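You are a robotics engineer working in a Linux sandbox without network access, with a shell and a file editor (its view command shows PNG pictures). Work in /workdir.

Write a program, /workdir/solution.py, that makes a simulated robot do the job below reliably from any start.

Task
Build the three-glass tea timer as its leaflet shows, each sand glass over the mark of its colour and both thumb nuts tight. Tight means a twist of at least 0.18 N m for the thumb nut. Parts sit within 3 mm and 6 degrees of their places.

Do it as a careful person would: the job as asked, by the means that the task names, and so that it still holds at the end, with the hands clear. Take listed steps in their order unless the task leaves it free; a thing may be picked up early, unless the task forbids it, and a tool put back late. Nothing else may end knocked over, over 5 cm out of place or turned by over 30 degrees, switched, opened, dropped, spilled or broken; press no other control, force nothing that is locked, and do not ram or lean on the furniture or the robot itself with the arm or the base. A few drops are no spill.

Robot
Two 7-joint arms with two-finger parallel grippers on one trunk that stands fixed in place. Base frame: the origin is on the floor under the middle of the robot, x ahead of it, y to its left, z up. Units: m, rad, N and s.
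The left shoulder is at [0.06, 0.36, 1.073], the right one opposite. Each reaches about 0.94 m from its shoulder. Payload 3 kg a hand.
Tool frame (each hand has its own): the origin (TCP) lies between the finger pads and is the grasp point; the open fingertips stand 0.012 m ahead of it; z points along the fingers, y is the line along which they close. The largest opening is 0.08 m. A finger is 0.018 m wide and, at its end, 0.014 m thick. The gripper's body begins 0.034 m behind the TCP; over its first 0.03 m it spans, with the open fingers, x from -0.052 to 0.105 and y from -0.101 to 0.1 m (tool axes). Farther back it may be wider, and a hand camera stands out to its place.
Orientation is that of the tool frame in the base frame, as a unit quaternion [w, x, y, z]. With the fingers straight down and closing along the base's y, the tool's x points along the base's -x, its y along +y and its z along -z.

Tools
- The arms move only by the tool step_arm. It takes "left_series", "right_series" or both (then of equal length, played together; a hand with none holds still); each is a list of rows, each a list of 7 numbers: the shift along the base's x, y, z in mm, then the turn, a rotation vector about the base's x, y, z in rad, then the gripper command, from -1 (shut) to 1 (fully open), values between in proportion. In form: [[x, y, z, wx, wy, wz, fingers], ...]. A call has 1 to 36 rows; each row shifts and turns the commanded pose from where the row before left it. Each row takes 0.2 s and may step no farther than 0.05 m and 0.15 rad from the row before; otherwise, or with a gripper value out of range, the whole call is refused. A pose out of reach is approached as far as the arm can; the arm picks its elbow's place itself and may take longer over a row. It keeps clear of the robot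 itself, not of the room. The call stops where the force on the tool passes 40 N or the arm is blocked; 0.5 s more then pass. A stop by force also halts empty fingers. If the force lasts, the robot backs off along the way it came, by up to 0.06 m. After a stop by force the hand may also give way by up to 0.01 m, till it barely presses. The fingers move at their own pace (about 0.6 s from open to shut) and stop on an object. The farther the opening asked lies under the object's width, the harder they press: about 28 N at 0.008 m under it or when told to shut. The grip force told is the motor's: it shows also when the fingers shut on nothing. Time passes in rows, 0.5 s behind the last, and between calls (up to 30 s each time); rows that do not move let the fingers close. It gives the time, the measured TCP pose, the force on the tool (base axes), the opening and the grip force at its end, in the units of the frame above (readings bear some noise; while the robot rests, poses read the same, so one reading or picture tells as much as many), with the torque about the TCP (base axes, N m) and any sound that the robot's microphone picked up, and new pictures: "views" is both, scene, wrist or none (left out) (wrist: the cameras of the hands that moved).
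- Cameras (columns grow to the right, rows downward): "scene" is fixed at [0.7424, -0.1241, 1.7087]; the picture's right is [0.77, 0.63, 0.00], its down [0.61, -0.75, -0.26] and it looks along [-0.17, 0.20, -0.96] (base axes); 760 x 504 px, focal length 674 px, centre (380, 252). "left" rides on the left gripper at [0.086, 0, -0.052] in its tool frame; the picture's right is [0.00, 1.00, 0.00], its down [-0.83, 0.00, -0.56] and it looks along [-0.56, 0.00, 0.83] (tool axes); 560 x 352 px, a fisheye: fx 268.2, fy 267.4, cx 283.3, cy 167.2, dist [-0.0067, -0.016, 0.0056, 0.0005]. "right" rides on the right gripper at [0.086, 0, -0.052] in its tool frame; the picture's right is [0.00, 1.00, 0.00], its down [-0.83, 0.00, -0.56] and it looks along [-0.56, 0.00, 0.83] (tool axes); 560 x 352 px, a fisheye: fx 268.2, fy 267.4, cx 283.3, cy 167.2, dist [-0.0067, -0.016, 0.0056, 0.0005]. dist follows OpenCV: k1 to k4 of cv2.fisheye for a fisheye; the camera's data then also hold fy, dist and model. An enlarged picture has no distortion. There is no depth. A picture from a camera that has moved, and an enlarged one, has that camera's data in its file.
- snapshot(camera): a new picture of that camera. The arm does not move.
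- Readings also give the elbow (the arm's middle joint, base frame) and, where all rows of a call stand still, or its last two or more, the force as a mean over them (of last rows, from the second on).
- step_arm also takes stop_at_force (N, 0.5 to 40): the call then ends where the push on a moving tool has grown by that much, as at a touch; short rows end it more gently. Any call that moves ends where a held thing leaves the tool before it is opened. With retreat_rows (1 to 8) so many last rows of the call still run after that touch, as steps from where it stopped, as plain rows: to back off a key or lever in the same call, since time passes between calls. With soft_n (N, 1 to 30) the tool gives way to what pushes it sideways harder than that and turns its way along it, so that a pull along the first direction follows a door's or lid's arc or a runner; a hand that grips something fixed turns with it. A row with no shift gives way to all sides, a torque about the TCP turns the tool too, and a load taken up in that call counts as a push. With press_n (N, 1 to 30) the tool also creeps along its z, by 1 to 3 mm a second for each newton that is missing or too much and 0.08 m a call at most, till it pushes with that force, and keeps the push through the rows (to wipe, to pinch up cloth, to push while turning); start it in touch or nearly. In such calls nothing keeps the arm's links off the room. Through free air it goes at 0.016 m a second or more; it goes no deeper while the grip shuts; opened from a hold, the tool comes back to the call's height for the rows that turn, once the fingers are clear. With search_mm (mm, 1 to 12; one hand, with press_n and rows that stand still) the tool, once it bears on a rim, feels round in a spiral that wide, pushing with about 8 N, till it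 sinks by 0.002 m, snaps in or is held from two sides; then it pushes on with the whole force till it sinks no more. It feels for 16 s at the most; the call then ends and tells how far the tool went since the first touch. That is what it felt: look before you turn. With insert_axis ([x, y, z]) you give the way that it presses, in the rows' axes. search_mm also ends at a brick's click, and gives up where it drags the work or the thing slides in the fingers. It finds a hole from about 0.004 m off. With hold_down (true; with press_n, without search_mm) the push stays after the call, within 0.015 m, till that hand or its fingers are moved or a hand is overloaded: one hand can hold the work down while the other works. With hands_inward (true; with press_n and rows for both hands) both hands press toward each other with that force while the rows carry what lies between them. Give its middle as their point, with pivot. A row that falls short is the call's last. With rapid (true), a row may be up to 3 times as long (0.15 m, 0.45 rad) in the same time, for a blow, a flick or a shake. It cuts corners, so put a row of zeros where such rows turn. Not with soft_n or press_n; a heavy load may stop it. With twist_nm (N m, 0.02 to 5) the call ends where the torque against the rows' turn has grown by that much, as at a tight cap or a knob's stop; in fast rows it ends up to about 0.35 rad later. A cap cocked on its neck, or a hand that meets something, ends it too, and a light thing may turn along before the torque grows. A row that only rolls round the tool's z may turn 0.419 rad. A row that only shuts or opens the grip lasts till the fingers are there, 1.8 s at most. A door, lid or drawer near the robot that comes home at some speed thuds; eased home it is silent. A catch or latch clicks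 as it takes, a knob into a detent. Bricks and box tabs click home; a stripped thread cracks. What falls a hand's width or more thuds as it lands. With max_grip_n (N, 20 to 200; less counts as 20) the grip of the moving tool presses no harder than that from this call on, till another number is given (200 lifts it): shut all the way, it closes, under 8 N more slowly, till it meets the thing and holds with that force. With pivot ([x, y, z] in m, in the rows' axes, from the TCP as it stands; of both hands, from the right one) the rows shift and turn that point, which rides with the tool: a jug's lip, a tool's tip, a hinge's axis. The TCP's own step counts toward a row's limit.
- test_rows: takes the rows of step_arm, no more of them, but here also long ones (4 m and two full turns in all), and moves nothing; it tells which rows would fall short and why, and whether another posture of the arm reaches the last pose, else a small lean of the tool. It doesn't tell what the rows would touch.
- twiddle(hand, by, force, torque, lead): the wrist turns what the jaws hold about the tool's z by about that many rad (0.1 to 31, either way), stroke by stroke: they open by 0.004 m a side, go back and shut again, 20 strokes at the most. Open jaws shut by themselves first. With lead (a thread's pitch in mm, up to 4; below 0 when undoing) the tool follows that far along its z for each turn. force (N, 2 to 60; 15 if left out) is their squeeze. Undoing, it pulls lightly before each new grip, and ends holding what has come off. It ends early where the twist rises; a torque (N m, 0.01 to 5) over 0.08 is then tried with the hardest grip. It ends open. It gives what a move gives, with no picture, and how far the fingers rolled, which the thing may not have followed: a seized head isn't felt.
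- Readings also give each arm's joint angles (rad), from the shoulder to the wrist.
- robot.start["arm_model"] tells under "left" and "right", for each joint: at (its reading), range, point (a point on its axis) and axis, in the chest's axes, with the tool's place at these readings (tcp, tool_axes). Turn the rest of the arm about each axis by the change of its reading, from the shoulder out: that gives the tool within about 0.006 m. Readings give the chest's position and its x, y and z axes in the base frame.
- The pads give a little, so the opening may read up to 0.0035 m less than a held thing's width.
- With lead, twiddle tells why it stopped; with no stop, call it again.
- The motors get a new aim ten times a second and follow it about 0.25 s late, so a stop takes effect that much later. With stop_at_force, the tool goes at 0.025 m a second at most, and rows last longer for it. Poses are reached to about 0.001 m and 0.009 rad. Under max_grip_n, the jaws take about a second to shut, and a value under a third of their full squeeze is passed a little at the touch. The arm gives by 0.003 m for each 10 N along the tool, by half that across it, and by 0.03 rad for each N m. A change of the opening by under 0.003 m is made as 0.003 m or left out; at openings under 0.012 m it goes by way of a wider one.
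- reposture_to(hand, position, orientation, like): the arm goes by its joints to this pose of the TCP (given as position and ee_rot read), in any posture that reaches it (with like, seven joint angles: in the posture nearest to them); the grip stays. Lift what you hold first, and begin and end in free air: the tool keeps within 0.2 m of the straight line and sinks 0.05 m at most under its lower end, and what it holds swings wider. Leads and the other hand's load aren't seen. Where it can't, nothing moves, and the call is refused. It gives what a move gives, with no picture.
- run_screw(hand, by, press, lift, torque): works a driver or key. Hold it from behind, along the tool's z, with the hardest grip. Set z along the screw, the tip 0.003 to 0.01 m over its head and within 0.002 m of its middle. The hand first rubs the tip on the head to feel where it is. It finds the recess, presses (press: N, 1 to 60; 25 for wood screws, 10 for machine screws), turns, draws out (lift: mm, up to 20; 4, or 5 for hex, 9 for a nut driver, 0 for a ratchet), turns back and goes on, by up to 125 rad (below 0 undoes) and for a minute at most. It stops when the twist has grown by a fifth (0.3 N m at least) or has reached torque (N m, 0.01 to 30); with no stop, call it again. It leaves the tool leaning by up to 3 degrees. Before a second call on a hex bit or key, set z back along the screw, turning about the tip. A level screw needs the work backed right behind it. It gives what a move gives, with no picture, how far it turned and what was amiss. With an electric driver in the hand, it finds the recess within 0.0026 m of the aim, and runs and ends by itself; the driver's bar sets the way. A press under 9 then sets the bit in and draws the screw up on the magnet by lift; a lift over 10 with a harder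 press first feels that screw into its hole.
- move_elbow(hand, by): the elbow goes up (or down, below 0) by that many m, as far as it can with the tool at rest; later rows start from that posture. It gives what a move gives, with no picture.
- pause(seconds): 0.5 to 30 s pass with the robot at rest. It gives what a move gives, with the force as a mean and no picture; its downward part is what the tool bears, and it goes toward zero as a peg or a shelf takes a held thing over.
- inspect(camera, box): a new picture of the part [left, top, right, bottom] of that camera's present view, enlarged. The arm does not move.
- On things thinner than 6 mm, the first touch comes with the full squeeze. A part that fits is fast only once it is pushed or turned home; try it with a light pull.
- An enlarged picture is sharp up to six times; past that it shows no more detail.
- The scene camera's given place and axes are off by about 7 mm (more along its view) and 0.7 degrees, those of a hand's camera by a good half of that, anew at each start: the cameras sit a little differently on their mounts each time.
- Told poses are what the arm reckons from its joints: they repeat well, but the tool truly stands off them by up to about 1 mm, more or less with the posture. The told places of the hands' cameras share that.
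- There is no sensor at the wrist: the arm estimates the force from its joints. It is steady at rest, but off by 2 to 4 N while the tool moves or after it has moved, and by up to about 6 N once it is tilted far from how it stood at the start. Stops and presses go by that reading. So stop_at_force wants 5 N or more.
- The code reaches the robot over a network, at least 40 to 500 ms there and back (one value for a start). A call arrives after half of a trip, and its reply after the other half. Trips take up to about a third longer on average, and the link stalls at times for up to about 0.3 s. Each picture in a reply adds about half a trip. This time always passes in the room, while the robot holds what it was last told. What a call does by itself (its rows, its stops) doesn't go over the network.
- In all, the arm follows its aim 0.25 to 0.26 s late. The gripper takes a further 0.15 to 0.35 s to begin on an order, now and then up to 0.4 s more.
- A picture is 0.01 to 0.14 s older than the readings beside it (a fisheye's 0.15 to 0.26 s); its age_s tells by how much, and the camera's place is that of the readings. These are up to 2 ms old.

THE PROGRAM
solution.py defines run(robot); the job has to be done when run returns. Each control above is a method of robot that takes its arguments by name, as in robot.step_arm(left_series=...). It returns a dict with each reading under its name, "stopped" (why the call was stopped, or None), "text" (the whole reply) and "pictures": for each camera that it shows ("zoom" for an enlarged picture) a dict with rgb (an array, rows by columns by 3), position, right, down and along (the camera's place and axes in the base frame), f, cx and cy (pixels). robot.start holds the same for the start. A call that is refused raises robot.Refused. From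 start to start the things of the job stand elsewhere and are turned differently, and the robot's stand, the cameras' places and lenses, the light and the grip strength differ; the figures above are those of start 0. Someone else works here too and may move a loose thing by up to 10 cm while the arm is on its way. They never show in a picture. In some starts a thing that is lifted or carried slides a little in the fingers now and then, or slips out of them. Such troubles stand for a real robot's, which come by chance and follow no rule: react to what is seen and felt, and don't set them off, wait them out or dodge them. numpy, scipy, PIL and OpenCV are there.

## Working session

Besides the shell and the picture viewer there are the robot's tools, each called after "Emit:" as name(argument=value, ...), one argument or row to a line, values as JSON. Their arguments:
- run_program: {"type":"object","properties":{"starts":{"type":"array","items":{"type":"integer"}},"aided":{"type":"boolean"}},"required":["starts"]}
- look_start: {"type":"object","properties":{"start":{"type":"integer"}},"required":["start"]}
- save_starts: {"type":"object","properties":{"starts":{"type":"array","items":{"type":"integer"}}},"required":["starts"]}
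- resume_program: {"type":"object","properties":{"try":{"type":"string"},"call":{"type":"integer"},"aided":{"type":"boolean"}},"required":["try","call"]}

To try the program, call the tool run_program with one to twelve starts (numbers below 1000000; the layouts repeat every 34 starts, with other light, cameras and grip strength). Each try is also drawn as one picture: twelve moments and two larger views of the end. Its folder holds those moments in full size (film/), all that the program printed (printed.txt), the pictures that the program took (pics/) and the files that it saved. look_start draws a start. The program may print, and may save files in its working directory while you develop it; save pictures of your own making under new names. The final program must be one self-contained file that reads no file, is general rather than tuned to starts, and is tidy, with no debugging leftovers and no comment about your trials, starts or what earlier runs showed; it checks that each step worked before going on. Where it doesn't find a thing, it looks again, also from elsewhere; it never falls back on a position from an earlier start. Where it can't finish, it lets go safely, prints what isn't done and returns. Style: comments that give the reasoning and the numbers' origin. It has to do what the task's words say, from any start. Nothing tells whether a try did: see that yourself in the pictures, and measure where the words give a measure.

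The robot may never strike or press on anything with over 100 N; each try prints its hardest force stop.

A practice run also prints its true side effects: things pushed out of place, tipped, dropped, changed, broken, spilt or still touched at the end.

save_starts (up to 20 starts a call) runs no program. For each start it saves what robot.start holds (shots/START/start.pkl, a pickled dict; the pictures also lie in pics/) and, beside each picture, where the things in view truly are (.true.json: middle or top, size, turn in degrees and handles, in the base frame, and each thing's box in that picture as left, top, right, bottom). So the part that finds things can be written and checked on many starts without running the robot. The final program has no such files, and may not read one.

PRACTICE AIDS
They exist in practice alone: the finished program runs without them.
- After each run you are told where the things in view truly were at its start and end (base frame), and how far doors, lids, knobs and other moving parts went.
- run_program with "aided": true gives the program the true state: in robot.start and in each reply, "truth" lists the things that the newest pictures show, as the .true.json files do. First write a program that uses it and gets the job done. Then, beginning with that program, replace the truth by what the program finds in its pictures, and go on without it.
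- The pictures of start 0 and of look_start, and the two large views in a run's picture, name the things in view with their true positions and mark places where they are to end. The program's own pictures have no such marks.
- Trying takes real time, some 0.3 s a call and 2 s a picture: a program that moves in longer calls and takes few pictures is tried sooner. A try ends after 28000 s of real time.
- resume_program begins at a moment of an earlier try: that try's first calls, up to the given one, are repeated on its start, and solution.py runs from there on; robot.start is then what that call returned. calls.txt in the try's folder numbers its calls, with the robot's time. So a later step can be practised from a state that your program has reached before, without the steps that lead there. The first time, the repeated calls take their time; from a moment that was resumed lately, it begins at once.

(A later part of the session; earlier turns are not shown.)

```bash
cd /workdir; ls; cat dev/z_exp.py; cat tmp/g3.py; python3 tmp/g3.py runs/036_start* 2>&1 | tail -80
```

```text
__pycache__
build.sh
dev
last.sh
mont.py
old
pics
runs
shots
solution.py
start0
tab.py
tab2.py
tmp

# ======== experiment
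CAP = 2300
VAR = itertools.cycle([('B', 10, 13, 30), ('C', 10, 7, 30), ('D', 18, 13, 28)])
SERIES = []
_call2 = Arm.call
def call2(self, control, **k):
    r = _call2(self, control, **k)
    if STATE.get('watch'):
        h, sw = STATE['watch']; SERIES.append(f"{control[0]}{len(k.get(self.name + '_series', ()))}:{np.array(h['wrist_force']) @ sw:.2f}/{1000 * (np.array(h['position']) @ sw) % 100:.1f}")
    return r
Arm.call = call2
def screw_home(self, plan, seat):
    global TAKE_UP, SHORT_STROKE
    log('> screw_home', (fs(plan), seat.x))
    while self.slack[seat] > NUT_PITCH / 36:
        self.stroke(plan, seat, plan.first.yaw, min(plan.stroke, 360 * self.slack[seat] / NUT_PITCH))
    self.slack[seat], twists, pressed = 0.0, self.twists[seat], 0
    for _ in range(40):
        slips = sum(twist > BEARS for twist in twists[:-3]) >= 2
        name, TAKE_UP, press, SHORT_STROKE = next(VAR) if slips else ('P', 10, 0, 30)
        SERIES.clear(); STATE['watch'] = plan.helper, swing_of(self.bench.base, seat)
        twists.append(self.short_stroke(plan, seat, press)); STATE['watch'] = None; SHORT_STROKE = 30
        log('series', name, f'{twists[-1]:.3f}', ' '.join(SERIES))
        pressed += slips
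        if pressed == 9:
            self.rounds[seat] += 1
            return
    raise Lost("the nut does not come to bear")
Job.screw_home = screw_home
import re,sys
wrap=lambda a:(a+180)%360-180
for f in sys.argv[1:]:
    L=open(f+'/log.txt').read().splitlines()
    print('==',f,[re.search(r'\(\[(.*?)\]',l).group(1) for l in L if '] take_stock' in l][:1]); last=None; out=[]; d=''; tot=0; stop=''
    for l in L:
        m=re.search(r'rel (-?[\d.]+) nz ([\d.]+) byaw (-?[\d.]+)',l)
        if '> screw_home' in l:
            if out: print('  ',' '.join(out))
            out=[re.search(r"'(\w+) cost",l).group(1)[0]+re.search(r"', (-?)0.064",l).group(1)]; tot=0
        if 'see_timer' in l and 'fit' in l:
            v=[float(x) for x in re.search(r' d \[(.*?)\]',l).group(1).split()]; d=(v[0]**2+v[1]**2)**.5
            if out and d>3: out.append(f'<{d:.0f}>')
        if 'passed its limit' in l: stop='#'
        if 'left the tool' in l: stop='^'
        if '] stroke' in l and m:
            a=re.search(r'stroke (\d+) P(\d+) T (-?[\d.]+) slack ([\d.]+)',l); r=float(m.group(1)); g=l.split(' g ')[1].split()[0]; ang=int(a.group(1)); t=-wrap(r-last+ang)+ang
            if ang==30 and float(a.group(4))==0: tot+=t; out.append(f"{'p' if a.group(2)!='0' else ''}{t:.0f}:{100*float(a.group(3)):.0f}{stop}")
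            elif abs(t-ang)>12 or stop: out.append(f'[{t:.0f}/{ang}{stop}]')
            stop=''
        if m: last=float(m.group(1))
        if '] tighten' in l and out: out.append(f'= {tot:.0f} g{g}'); print('  ',' '.join(out)); out=[]
        if 'PRINT Look' in l and out: out.append('!'+re.sub(r'.*again: ','',l)[:32]+f' = {tot:.0f} g{g}'); print('  ',' '.join(out)); out=[]
    print('  ',' '.join(out))
== runs/036_start1025 ['19.0, 18.2']
   l- 28:8 12:9 22:15 5:6 3:11 p6:31 p2:18 [2/28] p2:33 p1:6 [1/28] p2:18 p2:6 [2/28] = 85 g23.7
   r 27:6 12:13 19:16 5:22 2:4 p3:20 p2:7 [2/28] p1:-5# p2:7 [2/28] p1:-1# p2:5 [2/28] = 76 g24.3
   
== runs/036_start1027 ['20.7, 22.3']
   l- <4> 23:9 17:13 2:4 5:6 4:24 p3:16 p1:3 [2/28] p3:12 p0:2 [2/28] p2:-0 p1:3 [1/28] = 61 g28.5
   r 16:-1 25:13 4:20 8:17 3:12 4:10 p4:13 p2:16 [0/28] p4:14 p1:16 [2/28] p1:11 p2:8 [2/28#] = 74 g28.7
   
== runs/036_start1028 ['22.9, 21.4']
   l 28:20 22:13 6:27 4:14 4:21 p3:10 p2:7 [1/28] p3:23 p2:10 [1/28] p2:12 p3:7 [3/28] = 79 g30.6
   r- <6> <4> <4> 23:5 16:9 19:15 5:-3 2:7 4:18 p2:9 p3:6 [2/28#] <3> p3:5 <3> p2:3 [2/28] p3:9 p2:16 [3/28] = 84 g30.0
   
== runs/036_start1030 ['18.9, 16.1']
   l- 26:12 19:19 3:14 3:12 2:8 p4:18 p2:9 [1/28] p1:-5# p1:-2 [1/28] p3:14 p0:0 [2/28] = 64 g24.1
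   r <4> 22:2 8:-8 5:1 2:4 3:4 2:9 1:7 4:19 3:20 1:17 <4> p2:2 p1:4 [1/28] p2:18 p1:16 [1/28] p2:8 p1:7 [1/28] = 60 g23.8
   
== runs/036_start1033 ['18.1, 17.8']
   l- <4> 29:9 16:-0 3:7 4:6 2:5 2:6 p4:20 p1:4 [2/28] p2:24 <4> p0:-3 [1/28] p2:19 p1:0 [0/28#] = 66 g23.0
   r <3> 22:6 7:2 7:0 3:5 9:6 3:1 3:3 2:2 2:7 3:13 2:14 2:2 p2:15 p1:11 [2/28] p1:5 p2:10 [0/28#] p2:9# <4> p1:1 [0/28] = 74 g23.0
   
== runs/036_start1036 ['20.1, 20.9']
   l 24:15 15:18 21:23 6:23 4:13 p3:11 p3:16 [1/28#] p3:18 p2:11 [2/28] p2:20# p2:20 [2/28] = 85 g25.9
   r- 29:9 19:18 16:24 4:23 3:16 p1:-1# p2:18 [1/28] p4:16 p3:26 [1/28] p2:-3# <3> p2:9 [1/28] = 85 g25.7
   
== runs/036_start15 ['16.0, 13.6']
   r- <4> 24:12 8:15 6:11 2:5 1:5 p6:7 p1:-8 [3/28] p3:11 p1:2 [2/28] p3:4 p2:0 [1/28] = 57 g21.3
   l 25:9 14:4 3:16 3:13 3:15 2:7 p4:21 p0:-2 [1/28#] p2:25 p2:14 [0/28] p0:-1# <3> p0:0 [1/28] = 58 g21.1
   
== runs/036_start20 ['17.6, 17.2']
   l- 29:15 6:15 2:10 12:8 4:10 p5:18 p1:9 [2/28] p2:13 p1:6 [1/28] p2:20 p3:1 [1/28] = 67 g22.0
   r <4> <3> <3> 23:1 22:13 7:18 2:-0 2:6 2:14 p4:17 p2:18 [0/28] p4:9 p1:1 [1/28] p1:10 p1:0 [1/28#] = 71 g22.2
   
== runs/036_start26 ['29.7, 29.5']
   l- 29:12 18:19 28:23 9:22 7:13 p5:35 p5:18 [3/28] p4:37 p3:27 [4/28] p2:25 p5:27 [3/28] = 115 g37.7
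   r <3> 25:1 28:25 22:31 6:25 7:34 7:23 p4:16 p5:21 [4/28] p3:18 p4:18 [4/28] p3:12 p5:16 [2/28] = 119 g37.3
   
== runs/036_start4 ['15.3, 15.6']
   l- <4> <3> <5> 27:9 11:8 9:12 6:0 6:18 p7:10 p1:9 [2/28] p3:18 p2:3 [1/28] p2:6 p3:1 [1/28] = 77 g20.2
   r 29:2 11:8 15:16 6:15 3:18 4:17 p2:15 p2:12 [1/28] p3:20 p1:20 [1/28] p2:10 p1:-1# [0/28] = 79 g19.9
   
```

```bash
cd /workdir; grep -n "def \|^class " dev/h_job.py; grep -n "TAKE_UP\|PRESS\b" dev/*.py
```

```text
23:class Job:
24:    def __init__(self, robot):
38:    def holder(self):
41:    def regroup(self, arm):
46:    def park(self, arm):
53:    def use(self, arm):
60:    def travel(self, arm, goal):
76:    def check_hold(self, arm):
83:    def empty_hand(self, arm):
93:    def take_stock(self):
122:    def calibrate_cameras(self, views, yaw):
147:    def around(self, arm, parts):
151:    def see_timer(self, arm, view):
160:    def see_load(self, arm, view):
172:    def follow_timer(self, arm):
183:    def read_marks(self):
196:    def examine(self, part):
214:    def pick(self, move):
245:    def let_go(self, arm, how):
250:    def put_down(self, move):
266:    def line_up(self, move):
279:    def fit_in(self, move):
301:    def push_home(self, arm, how):
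305:    def see_seated(self, arm, seat, height=None):
314:    def leave_seated(self, arm, seat):
323:    def start_nut(self, move):
347:    def check_nut(self, arm, seat):
358:    def slide_timer(self, arm, poses, goal):
380:    def press(self, arm, force):
388:    def stroke(self, plan, seat, yaw, angle, press=0):
423:    def short_stroke(self, plan, seat, press):
429:    def twist_borne(self, seat):
433:    def screw_home(self, plan, seat):
447:    def tighten(self, seats):
486:    def slack_nuts(self):
490:    def next_step(self):
509:    def go_on_with_load(self, arm):
513:    def put_away(self, arm):
519:    def work(self):
533:    def finish(self):
552:def run(robot):
dev/h_job.py:17:TAKE_UP = 10            # enough to swing the timer's far end by 2 cm
dev/h_job.py:19:PRESS = 13              # N: with it a weak hand turns half as hard again; much more, and jolts stop the arm
dev/h_job.py:410:            arm.move(replace(arm.aim, yaw=yaw - TAKE_UP), turn=2)
dev/h_job.py:441:            twists.append(self.short_stroke(plan, seat, PRESS if slips else 0))
dev/z_exp.py:14:    global TAKE_UP, SHORT_STROKE
dev/z_exp.py:21:        name, TAKE_UP, press, SHORT_STROKE = next(VAR) if slips else ('P', 10, 0, 30)
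```

```bash
cd /workdir; cat dev/h_job.py
```

```text
# ---------------------------------------------------------------------------- the job
# Where the survey is taken from: x, tilt, and y for each hand. It is moved a little each time it is repeated.
STATIONS = [(0.42, -15, {"left": 0.28, "right": -0.08}), (0.57, -10, {"left": 0.14, "right": -0.24}),
            (0.70, 0, {"left": 0.26, "right": -0.08})]
STATION_SHIFTS = [(0, 0, 0, 0), (0.04, -0.05, 0.01, 25), (-0.04, 0.04, 0.03, -25), (0.02, 0.08, 0.05, 0)]     # x, y, z, yaw
SURVEY_Z = 1.1      # 0.1 over the leaflet's top
# Where to try a part that has missed its seat: mm along and across the camera's view, which is less sure along it.
PROBES = [(0, 0), (0, 0), (1.5, 0), (-1.5, 0), (0, 1.5), (0, -1.5), (3, 0), (-3, 0)]
# The rod stands 8 mm proud of the bar, and the mouth of the nut takes up nearly 2 of them.
NUT_TRAVEL = 0.0061
WELL_TIGHT = 0.22       # N m: the gauge is good to 0.04
FRICTION_ARM = 0.009    # the fingers slip on the nut at 0.01 N m, or a little less, for each N of grip or press
# A nut that slips rolls along a pad, 7 mm in a stroke this long; from 9 mm on it would roll out of the fingers.
SHORT_STROKE = 30
TAKE_UP = 10            # enough to swing the timer's far end by 2 cm
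BEARS = 0.06            # N m: while a nut runs free, the gauge stays under 0.05
PRESS = 13              # N: with it a weak hand turns half as hard again; much more, and jolts stop the arm
STIFFNESS = 1850.0      # N/m: a hand that is sent on past a touch presses with about this much


class Job:
    def __init__(self, robot):
        readings = dict(robot.start)
        self.arms = [Arm(robot, name, readings) for name in ("left", "right")]
        self.planner = Planner(self.arms)
        self.bench = None
        self.calibrated = False
        self.surveys = 0
        self.site_checked = False
        self.slack = {}         # for each nut's seat: how high the nut stands over the bar, by the count of its turns,
        self.twists = {seat: [] for seat in NUT_SEATS}      # the twists that it has borne in short strokes,
        self.rounds = {seat: 0 for seat in NUT_SEATS}       # and how often it has been tightened

    # ------------------------------------------------------------------------ getting about
    @property
    def holder(self):
        return next((arm for arm in self.arms if arm.load), None)

    def regroup(self, arm):
        """Straight up, and into the easy posture high over the table."""
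        arm.fly(arm.aim.at_height(max(ready_pose(arm).p[2], arm.aim.p[2])))
        arm.unwind(ready_pose(arm))

    def park(self, arm):
        """Beside the trunk, where there is no room to roll the wrist."""
        if not arm.waits:
            self.regroup(arm)
            arm.move(Pose(PARK * [1, arm.side, 1], arm.aim.yaw))
            arm.waits = True

    def use(self, arm):
        """One arm moves at a time; the other waits."""
        self.park(next(other for other in self.arms if other is not arm))
        if arm.waits:
            arm.move(replace(ready_pose(arm), yaw=arm.aim.yaw))
        arm.waits, self.planner.active = False, arm

    def travel(self, arm, goal):
        """Get the hand there, clear of everything. If it falls short, once more from the easy posture."""
        self.use(arm)
        if arm.is_wound and not arm.load:
            self.regroup(arm)
        for last in (False, True):
            stop = arm.move(*self.planner.way(self.bench, arm, goal), step=0.02 if arm.load else 0.03)
            self.check_hold(arm)
            if not stop and arm.is_at(goal):
                return
            arm.take_measured_as_aim()
            if last or stop not in (None, "out of reach"):
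                self.planner.snags += [(each, goal if each is arm else each.aim) for each in self.arms]     # the other may be in its way
                raise Lost(f"the {arm.name} hand did not get where it should ({stop or 'it fell short'})")
            self.regroup(arm)

    def check_hold(self, arm):
        if arm.load and not arm.holds(HANDLING[arm.load.kind].width):
            part, arm.load = arm.held, None
            if part.kind == "base":     # it is looked for where it was last, and the same way round
                self.bench = self.bench.plus(part.settled(self.bench.table))
            raise Lost(f"the {part.name} is not in the fingers")

    def empty_hand(self, arm):
        """Whatever is stuck in the shut fingers, unknown how, is lowered till it rests, and let go."""
        arm.call("pause", seconds=1.0)
        if arm.fingers == -1 and arm["width"] > 0.004:
            arm.take_measured_as_aim()
            arm.lower(arm.position[2] - self.bench.table - 0.02)
            arm.load = None
            arm.set_opening(arm["width"] + 0.016)

    # ------------------------------------------------------------------------ looking
    def take_stock(self):
        """Find everything anew, and calibrate the cameras if that is still to do."""
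        *shift, yaw = STATION_SHIFTS[self.surveys % len(STATION_SHIFTS)]
        self.surveys += 1
        views = []
        if self.planner.active:
            if not self.planner.active.load:
                self.empty_hand(self.planner.active)
            self.regroup(self.planner.active)
        for arm in sorted(self.arms, key=lambda arm: arm is not self.planner.active):
            self.use(arm)
            arm.ask_opening(0.0)        # shut fingers hide least
            for x, tilt, y in STATIONS:
                arm.fly(Pose(np.add((x, y[arm.name], SURVEY_Z), shift), yaw, tilt))
                views.append(look(arm))
            if arm.table_colour is None:
                arm.table_colour, arm.strength = table_colour(views[-len(STATIONS):]), arm["grip_force"]
        if not self.calibrated:
            self.calibrate_cameras(views, yaw)
        survey = Survey(views, self.bench.table)
        held = self.holder.held if self.holder else None
        if held and held.kind == "base":
            return
        base = survey.find_base(self.bench)
        if base is None:
            raise Lost("the base is not to be seen")
        self.bench = survey.inventory(self.bench.plus(base), held)
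        self.site_checked = False

    def calibrate_cameras(self, views, yaw):
        survey, decoys = Survey(views, table_height(views)), self.bench.decoys if self.bench else ()
        self.bench = Bench(survey.table, survey.on_table, Part("base", up(survey.table)))
        # As yet the two cameras disagree by up to 1 cm, so one of them judges.
        base = survey.find_base(self.bench, judges=views[-len(STATIONS):], spread=(6, 6, 6, 0, 0, 3), decoys=decoys)
        if base is None:
            raise Lost("the base is not to be seen")
        heights = []
        for arm in sorted(self.arms, key=lambda arm: arm is not self.planner.active):
            self.use(arm)
            outward = (base.p - arm.shoulder) * [1, 1, 0]
            spot = base.p - unit(outward) * max(np.linalg.norm(outward) - 0.73, 0)
            arm.fly(Pose(spot + up(0.35), arm.own_yaw(spot)))
            close = [look(arm, Part("pads", arm.position, arm.orientation).corners())]
            for height, swing in ((0.29, 80), (0.2, 0), (0.2, -80), (0.2, -160)):       # the rods are 0.126 tall
                arm.move(arm.within_reach(Pose(spot + up(height), arm.own_yaw(spot) + arm.side * swing + yaw / 2)))
                close.append(look(arm, base.corners(), 0.02))
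            base, share = calibrate(arm, close, base)
            if share < 0.62:        # a true fit gets 0.7 and more, a false one 0.55 at most
                self.bench = replace(self.bench, decoys=(base,))
                raise Lost(f"the {arm.name} camera could not be calibrated")
            heights.append(base.p[2])
        self.calibrated = True
        self.bench = replace(self.bench, table=np.mean(heights), base=replace(base, p=np.r_[base.p[:2], np.mean(heights)]))

    def around(self, arm, parts):
        """What may hide the parts."""
        return [thing for thing in self.bench.things if thing not in parts] + ([arm.held] if arm.load else [])

    def see_timer(self, arm, view):
        """Measure the timer anew, first close to where it was. Gives whether it was there."""
        for spread in ((2.5, 2.5, 0.5, 0, 0, 1.5), (6, 6, 0.5, 0, 0, 6)):
            timer, share = fit([view], self.bench.timer, spread, self.around(arm, self.bench.timer))
            if share > SEEN:
                self.bench = self.bench.plus(timer[0])
                return True
        return False

    def see_load(self, arm, view):
        """Measure how the part sits in the fingers: as it was grasped, unless it has plainly slid. One that
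        was picked up lying may also have swung down about the closing line."""
        frame, held = turn_z(arm.aim.yaw), arm.held
        swings = range(-90, 91, 15) if abs(upright_tilt(arm.load)) > 45 else (0,)
        guesses = [moved([held], np.r_[0, 0, 0, 0, np.radians(swing), 0], arm.position, frame) for swing in swings]
        firm = fit([view], [held], (0.7, 0.3, 1.5, 0.5, 0.7, 0.5), pivot=arm.position, frame=frame)
        slid = likelier(*(fit([view], guess, (3, 0.5, 7, 1, 7, 1), pivot=arm.position, frame=frame) for guess in guesses))
        [part], share = slid if slid[1] > firm[1] + 0.1 else firm
        if share > SEEN:
            arm.load = part.seen_from(arm.position, arm.orientation)

    def follow_timer(self, arm):
        """Look for the timer round where it was, with whatever the hand holds."""
        views, was = [], self.bench.base.p
        for dx, dy in ((-0.1, 0.08), (0.0, 0.0), (-0.1, -0.08)):
            self.travel(arm, arm.within_reach(replace(arm.aim, p=was + [dx, dy, 0.33])))
            views.append(look(arm))
        base = Survey(views, self.bench.table).find_base(self.bench)
        if base is None:
            raise Lost("the base is not where it was")
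        self.bench = self.bench.plus(base)

    def read_marks(self):
        sights = {side: self.planner.side_view(self.bench, side) for side in (-1, 1)}
        for side in sorted(filter(sights.get, sights), key=lambda side: sights[side][0] is not self.planner.active):
            arm, pose = sights[side]
            self.travel(arm, pose)
            view = look(arm, self.bench.base.corners())
            marks = marks_seen(view, self.bench.base, side) if self.see_timer(arm, view) else ()
            if marks:
                self.bench = replace(self.bench, marks=marks)
                return
            self.planner.snags.append((arm, pose))
        raise Lost("the colour marks could not be read")

    def examine(self, part):
        """Look closely at a part that has been moved or has fallen."""
        sight, views = self.planner.round_views(self.bench, part), []
        for pose in sight[1] if sight else ():
            self.use(sight[0])
            sight[0].ask_opening(0.0)
            self.travel(sight[0], pose)
            views.append(look(sight[0], part.corners(), 0.03))
        self.bench = self.bench.without(part)
        found = how_it_rests(views, part, self.bench) if views else None
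        if found is None:
            self.bench = replace(self.bench, decoys=(*self.bench.decoys, part))
            raise Lost(f"what looked like the {part.name} is none")
        seats = [seat for seat in self.bench.next_seats() if seat.kind != "nut" and found.lean < 5
                 and np.linalg.norm(self.bench.on(seat).p - found.p) < 0.004]
        self.bench = self.bench.plus(found, *seats[:1])

    # ------------------------------------------------------------------------ moving parts
    def pick(self, move):
        arm, part, how = move.arm, move.part, HANDLING[move.part.kind]
        self.use(arm)
        arm.ask_opening(how.opening)
        self.travel(arm, move.pick.shifted(up(how.look)))
        view = look(arm, part.corners(), 0.02)
        parts = self.bench.timer if part.kind == "base" else [part]
        turn = 3 if part.kind in ("bar", "base") else 8 * part.lies
        [found, *_], share = fit([view], parts, (4, 4, 0.5, 0, 0, turn), self.around(arm, parts))
        if share < SEEN:
            raise Lost(f"the {part.name} is not where it was")
        turn = found.R @ part.R.T
        grasp = replace(move.pick, p=found.p + turn @ (move.pick.p - part.p), yaw=move.pick.yaw + heading(turn[:, 0]))
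        arm.move(grasp.shifted(up(how.look)))
        missing = arm.lower(how.look)
        if missing > 0.003:
            self.planner.snags.append((arm, grasp))
            arm.move(grasp.shifted(up(how.look)), step=0.01)
            raise Lost(f"the fingers met something on their way down to the {part.name}")
        load = found.seen_from(grasp.p, grasp.R) if part.kind == "base" else move.load
        arm.settle(grasp.shifted(up(missing)))
        arm.set_opening(0.0)
        if not arm.holds(how.width):
            self.planner.snags.append((arm, grasp))
            self.let_go(arm, how)
            raise Lost(f"the {part.name} was not caught")
        arm.load = replace(load, p=load.p - up(missing) @ grasp.R)
        self.bench = self.bench.without(part)
        arm.move(arm.aim.shifted(up(lift_of(part))), step=0.008)
        self.check_hold(arm)

    def let_go(self, arm, how):
        arm.load = None
        arm.set_opening(how.opening)
        arm.move(arm.aim.shifted(up(how.look)), step=0.01)

    def put_down(self, move):
        arm, target, yaw = move.arm, move.target, move.place.yaw
        self.travel(arm, pose_for(arm.load, target, yaw).shifted(up(0.03)))
        for _ in range(3 if target.kind in ("pillar", "glass") else 0):     # these stay standing only if let go upright
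            self.see_load(arm, look(arm, arm.held.corners()))
            planned = arm.aim.tilt
            arm.move(pose_for(arm.load, target, yaw).shifted(up(0.03)), turn=5)
            if abs(arm.aim.tilt - planned) < 5:
                break
        arm.lower(0.034)
        self.check_hold(arm)
        if target.kind == "base":       # which end is which matters for the seats
            target = replace(target, R=turn_z(arm.held.yaw))
        self.bench = self.bench.plus(target.settled(self.bench.table))
        self.let_go(arm, HANDLING[target.kind])

    def line_up(self, move):
        """Measure the timer and the held part from over its seat. Gives whether the timer was there."""
        arm = move.arm
        hover = pose_for(arm.load, self.bench.on(move.seat, HOVER), move.place.yaw)
        if move.seat.kind == "bar":     # it would hide the timer, so it is held off to one side
            sides = [hover.shifted(up(0.03) + turn_z(hover.yaw) @ [0, y, 0]) for y in (-0.1, 0.1, -0.07, 0.07)]
            hover = min(sides, key=lambda pose: round(self.planner.pose_cost(self.bench, arm, pose, BAR_SIZE[1], 0.0)))
        self.travel(arm, hover)
        view = look(arm, np.vstack([self.bench.base.corners(), arm.held.corners()]))
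        self.check_hold(arm)
        self.see_load(arm, view)
        return self.see_timer(arm, view)
< truncated lines 278-285 >
...aw).shifted(offset)
                            for height in (HOVER, how.entry + 0.004))
            arm.move(hover.at_height(arm.aim.p[2]), hover, step=0.02)
            seated = arm.lower(hover.p[2] - ready.p[2]) < 0.001
            self.check_hold(arm)
            if seated:
                arm.settle(ready, arm.load.p)
                if seat.kind == "nut" and self.start_nut(move):
                    return None
                if seat.kind != "nut" and self.push_home(arm, how):
                    return self.leave_seated(arm, seat)
            self.check_hold(arm)
            arm.move(arm.aim.at_height(hover.p[2]), step=0.01)
        self.planner.snags.append((arm, move.place))
        return None

    def push_home(self, arm, how):
        """From 4 mm over the entry, slowly through it, then 2 mm past the seat. Gives whether it got there."""
        return arm.lower(0.009, step=0.002) < 0.002 and arm.lower(how.entry - how.rest - 0.003) < 0.0045

    def see_seated(self, arm, seat, height=None):
        """Measure the timer and the part in its seat. Gives how far that is off its place, and its share."""
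        view = look(arm, np.vstack([self.bench.base.corners(), self.bench.on(seat).corners()]))
        timer_seen = self.see_timer(arm, view)
        [found], share = fit([view], [self.bench.on(seat, height)], (0.7, 0.7, 3, 1, 1, 1), self.bench.emptied(seat).things)
        if not timer_seen and share < SEEN:
            raise Lost("the timer is not where it was")
        return found.p - self.bench.on(seat).p, share

    def leave_seated(self, arm, seat):
        self.bench = self.bench.plus(arm.held, seat)
        self.let_go(arm, HANDLING[seat.kind])
        offset, share = self.see_seated(arm, seat)
        if share < SEEN or np.linalg.norm(offset) > 0.003:
            self.bench = self.bench.emptied(seat)
            raise Lost(f"the {seat.name} is not in its seat")

    # ------------------------------------------------------------------------ the nuts
    def start_nut(self, move):
        """Set the nut on its rod, give it one stroke and try it with a light pull, which lifts
        that end of the timer if the thread has caught. Gives whether it has."""
        arm, seat = move.arm, move.seat
        arm.lower(0.011, step=0.002)
        arm.move(arm.aim.shifted(up(-0.001)))
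        self.check_hold(arm)
        nut, start = arm.load.carried_by(arm.aim.p, arm.aim.R), arm.aim.yaw
        stroke = [pose_for(arm.load, replace(nut, R=np.eye(3)), start - angle).shifted(up(-NUT_PITCH * angle / 360))
                  for angle in np.arange(7.5, move.stroke + 1, 7.5)]
        arm.move(*stroke, turn=8)
        arm.move(stroke[-1].shifted(up(0.007)), step=0.002)
        rod = self.bench.base.point(seat.x, 0, ROD_TOP)
        view = look(arm, self.bench.base.corners())
        [base, *_], share = fit([view], self.bench.timer, (1, 1, 4, 1, 1.5, 4), self.around(arm, self.bench.timer), rod, self.bench.base.R)
        if arm.holds(HANDLING["nut"].width):        # or else it has drawn itself out of the fingers, and was fast, too
            if share > SEEN and base.point(seat.x, 0, ROD_TOP)[2] - rod[2] < 0.002:
                return False
            arm.move(stroke[-1].shifted(up(0.001)), step=0.002)
        self.bench, self.slack[seat] = self.bench.plus(nut, seat), NUT_TRAVEL - NUT_PITCH * move.stroke / 360
        self.let_go(arm, HANDLING["nut"])
        self.check_nut(arm, seat)
        return True

    def check_nut(self, arm, seat):
        """The camera tells its height to 0.7 mm only, so the count stands unless the two plainly disagree."""
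        offset, share = self.see_seated(arm, seat, BAR_TOP + NUT_TRAVEL / 2)
        if share < PERHAPS:
            self.bench, self.twists[seat], self.rounds[seat] = self.bench.emptied(seat), [], 0
            raise Lost("there is no nut on the rod")
        if abs(offset[2] - self.slack[seat]) > 0.002:
            self.slack[seat] = np.clip(offset[2] - 0.0007, 0, NUT_TRAVEL)
        if self.slack[seat] > NUT_PITCH:        # then what it has borne was not the bar's push
            self.twists[seat] = []

    def slide_timer(self, arm, poses, goal):
        how, was = HANDLING["bar"], self.bench.base
        self.use(arm)
        arm.ask_opening(how.opening)
        self.travel(arm, poses[0].shifted(up(0.05)))
        if not self.see_timer(arm, look(arm, was.corners())):
            raise Lost("the timer is not where it was")
        poses = [replace(pose, p=pose.p + self.bench.base.p - was.p, yaw=pose.yaw + wrap(self.bench.base.yaw - was.yaw)) for pose in poses]
        arm.move(poses[0].shifted(up(0.05)))
        if arm.lower(0.05) < 0.003:
            arm.settle(poses[0])
            arm.set_opening(0.0)
            if arm.holds(how.width):
                held = self.bench.base.seen_from(arm.position, turn_z(arm.aim.yaw))
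                arm.move(*poses[1:], step=0.004, turn=3)
                self.bench = self.bench.plus(held.carried_by(arm.position, turn_z(arm.aim.yaw)).settled(self.bench.table))
        self.let_go(arm, replace(how, look=0.05))
        # Dragged by its loose bar, the timer leans, so its foot may stay up to 2 cm behind.
        if not self.see_timer(arm, look(arm, goal.corners())) or flat_distance(self.bench.base.point(ROD_X), goal.point(ROD_X)) > 0.025:
            self.planner.snags.append((arm, poses[0]))
            raise Lost("the timer did not slide along")

    def press(self, arm, force):
        """Each pad has a step at the TCP's level. Gripped below it, the nut bears a press on that step."""
        before, level, press = arm["wrist_force"][2], arm.aim.p[2], 0.0
        for _ in range(3):
            if abs(force - press) > 1.5 and level - arm.aim.p[2] < 0.012:
                arm.move(arm.aim.shifted(up((press - force) / STIFFNESS)), step=0.003)
                press = arm.call("pause", seconds=0.5)[f"{arm.name}_wrist_force"][2] - before

    def stroke(self, plan, seat, yaw, angle, press=0):
        """Grip the nut, turn it and let go. Gives the twist at the end. The wrist's own reading is far too coarse, but
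        the helper feels how the timer's far end presses on it, a known lever away. What it reads jumps by 1 or 2 N now
        and then, so only a push counts that has come with the stroke and goes with the grip, and that the grip can give."""
        arm, how = plan.arm, HANDLING["nut"]
        if not self.see_timer(arm, look(arm)):
            raise Lost("the timer has not stayed between the hands")
        grasp = Pose(self.bench.on(seat).p + how.holds[0] + up(self.slack[seat] + (0.0035 if press else 0.001)), yaw)
        arm.move(replace(grasp, yaw=arm.aim.yaw))
        arm.move(grasp, turn=20)
        arm.settle(grasp)
        forces = [plan.helper["wrist_force"]]
        arm.set_opening(0.0)
        if not arm.holds(how.width):
            raise Lost("the nut was not caught")
        most = FRICTION_ARM * (arm["grip_force"] + press)
        # Each stroke shifts the timer by a few mm. Unless that is undone, its end creeps past the helper.
        drift = (grasp.p - plan.first.p) * [1, 1, 0]
        if np.linalg.norm(drift) > 0.002:
            arm.move(arm.aim.shifted(-drift), step=0.002)
            self.bench = self.bench.plus(replace(self.bench.base, p=self.bench.base.p - drift))
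        if press:       # the timer has to lie against the helper first: pressed onto the table, it sticks
            arm.move(replace(arm.aim, yaw=yaw - TAKE_UP), turn=2)
            self.press(arm, press)
        advance = min(NUT_PITCH * angle / 360, self.slack[seat])
        stop = arm.move(replace(arm.aim.shifted(up(-advance)), yaw=yaw - angle), turn=15 if advance else 1)
        self.slack[seat] -= advance
        if stop or arm.position[2] - FINGERTIP < self.bench.table + BAR_TOP + 0.001:      # on the bar, they turn that instead
            most = self.slack[seat] = 0.0
        forces.append(plan.helper["wrist_force"])
        arm.ease_off()
        arm.set_opening(0.036)
        before, during, after = np.array([*forces, plan.helper["wrist_force"]]) @ swing_of(self.bench.base, seat)
        return min(2 * ROD_X * (during - max(before, after)), most)

    def short_stroke(self, plan, seat, press):
        """A slow one, with the fingers closing across the timer, as it pushes back that way."""
        yaws = plan.first.yaw - np.arange(0, plan.stroke - SHORT_STROKE + 1, 5)
        yaw = min(yaws, key=lambda yaw: round(abs(wrap(yaw - SHORT_STROKE / 2 - self.bench.base.yaw, 180))))
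        return self.stroke(plan, seat, yaw, SHORT_STROKE, press)

    def twist_borne(self, seat):
        """The second highest: one may be a fluke."""
        return sorted([0.0, 0.0, *self.twists[seat]])[-2]

    def screw_home(self, plan, seat):
        """Long strokes while the nut runs free, then short ones; it takes two or three from the bar to tight. If four
        more have not shown that, the fingers slip, and up to six follow with a press."""
        while self.slack[seat] > NUT_PITCH / 36:
            self.stroke(plan, seat, plan.first.yaw, min(plan.stroke, 360 * self.slack[seat] / NUT_PITCH))
        self.slack[seat], twists, pressed = 0.0, self.twists[seat], 0
        for _ in range(40):     # the camera would not show a count that is two turns out
            slips = sum(twist > BEARS for twist in twists[:-4]) >= 2
            twists.append(self.short_stroke(plan, seat, PRESS if slips else 0))
            pressed += slips
            if self.twist_borne(seat) >= WELL_TIGHT or pressed == 6:
                return
        raise Lost("the nut does not come to bear")

    def tighten(self, seats):
        """Tighten the one of those nuts that is easier to get at."""
        plan, seat = min(((self.planner.tightening(self.bench, seat), seat) for seat in seats), key=lambda way: way[0].cost)
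        if plan.slide:
            self.slide_timer(*plan.slide)
            plan = self.planner.steadied(self.bench, seat)
        if plan.arm is None:
            raise Lost("the two hands cannot get at the timer together")
        arm, helper = plan.arm, plan.helper
        self.use(helper)
        helper.ask_opening(0.0)
        self.regroup(helper)        # from any other posture, its elbow may swing far out as the hand leans over
        self.travel(helper, plan.stop.shifted(up(0.05)))
        if helper.lower(0.05) > 0.003:
            self.planner.snags.append((helper, plan.stop))
            raise Lost("the fingers met something on their way down beside the bar")
        helper.waits, self.bench = True, replace(self.bench, helper=helper.balls(plan.stop))
        try:
            self.use(arm)
            arm.ask_opening(HANDLING["nut"].opening)
            self.travel(arm, plan.first.shifted(up(0.04)))
            self.check_nut(arm, seat)
            arm.move(replace(plan.first, p=self.bench.on(seat).p + HANDLING["nut"].holds[0] + up(0.04)))
            arm.lower(0.039 - self.slack[seat])
            self.screw_home(plan, seat)
            self.let_go(arm, HANDLING["nut"])
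            self.check_nut(arm, seat)
            if self.slack[seat] > NUT_PITCH:
                raise Lost("the nut has not come down on the bar")
            self.rounds[seat] += 1
        finally:        # whatever has happened, the hands leave one after the other
            arm.ease_off()
            arm.set_opening(HANDLING["nut"].opening)
            self.park(arm)
            helper.waits, self.planner.active = False, helper
            self.bench = replace(self.bench, helper=np.zeros((0, 4)))
            helper.move(plan.stop.shifted(0.004 * swing_of(self.bench.base, seat)), plan.stop.shifted(up(0.05)), step=0.01)

    # ------------------------------------------------------------------------ all of it
    def slack_nuts(self):
        """Those that have had no round yet, or one that did not show them to be tight."""
        return [seat for seat in NUT_SEATS if self.rounds[seat] < (2 if self.twist_borne(seat) < TIGHT else 1)]

    def next_step(self):
        if not self.bench.empty_seats():
            return self.tighten(self.slack_nuts())
        if self.holder:
            return self.go_on_with_load(self.holder)
        seats, move = self.bench.next_seats(), None
        doubtful = [part for part in self.bench.loose if part.name == seats[0].name and not part.sure]
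        if doubtful:
            return self.examine(doubtful[0])
        if not self.site_checked and all(seat.kind == "pillar" for seat in self.bench.filled):      # glasses would fall out
            self.site_checked, move = True, self.planner.base_move(self.bench)
        if not move and not self.bench.marks and seats[0].kind == "glass":
            return self.read_marks()
        move = move or self.planner.step(self.bench)[0]
        if move.arm is None:
            raise Lost(f"no {seats[0].name} is to be seen within reach")
        self.pick(move)
        return self.fit_in(move) if move.seat else self.put_down(move)

    def go_on_with_load(self, arm):
        move = self.planner.step(self.bench, arm.held)[0] if arm.load.kind != "base" else Move()
        return self.fit_in(move) if move.seat else self.put_down(move) if move.arm else self.put_away(arm)

    def put_away(self, arm):
        """Set the load down wherever there is room."""
        held = arm.held
        move = self.planner.carry(self.bench, held, self.planner.places(self.bench, held, 10) or [held.settled(self.bench.table)])
        return self.put_down(move) if move.arm else self.empty_hand(arm)

    def work(self):
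        lost = True
        for _ in range(80):     # it takes a dozen steps when nothing goes amiss
            try:
                if lost:
                    self.take_stock()
                lost = False
                self.next_step()
            except Lost as trouble:
                print(f"Looking again: {trouble}.")
                lost = True
            if self.surveys > 14 or not self.slack_nuts():
                break

    def finish(self):
        """Leave the hands empty and clear, and tell how things stand."""
        try:
            if self.holder:
                self.put_away(self.holder)
        except Lost:
            self.empty_hand(self.planner.active)
        for arm in sorted(self.arms, key=lambda arm: arm is not self.planner.active):
            self.park(arm)
        if self.bench is None:
            return print("Not done: nothing of the timer was found.")
        to_do = [f"fit a {seat.name}" for seat in self.bench.empty_seats()]
        twists = [self.twist_borne(seat) for seat in NUT_SEATS]
        to_do += [f"tighten a nut (it bore {twist:.2f} N m)" for twist in twists if twist < TIGHT]
        if to_do:
            return print(f"Not done, or not shown to be: {', '.join(to_do)}.")
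        return print(f"The timer is built; its nuts bore {' and '.join(f'{twist:.2f}' for twist in twists)} N m.")


def run(robot):
    job = Job(robot)
    job.work()
    job.finish()
```

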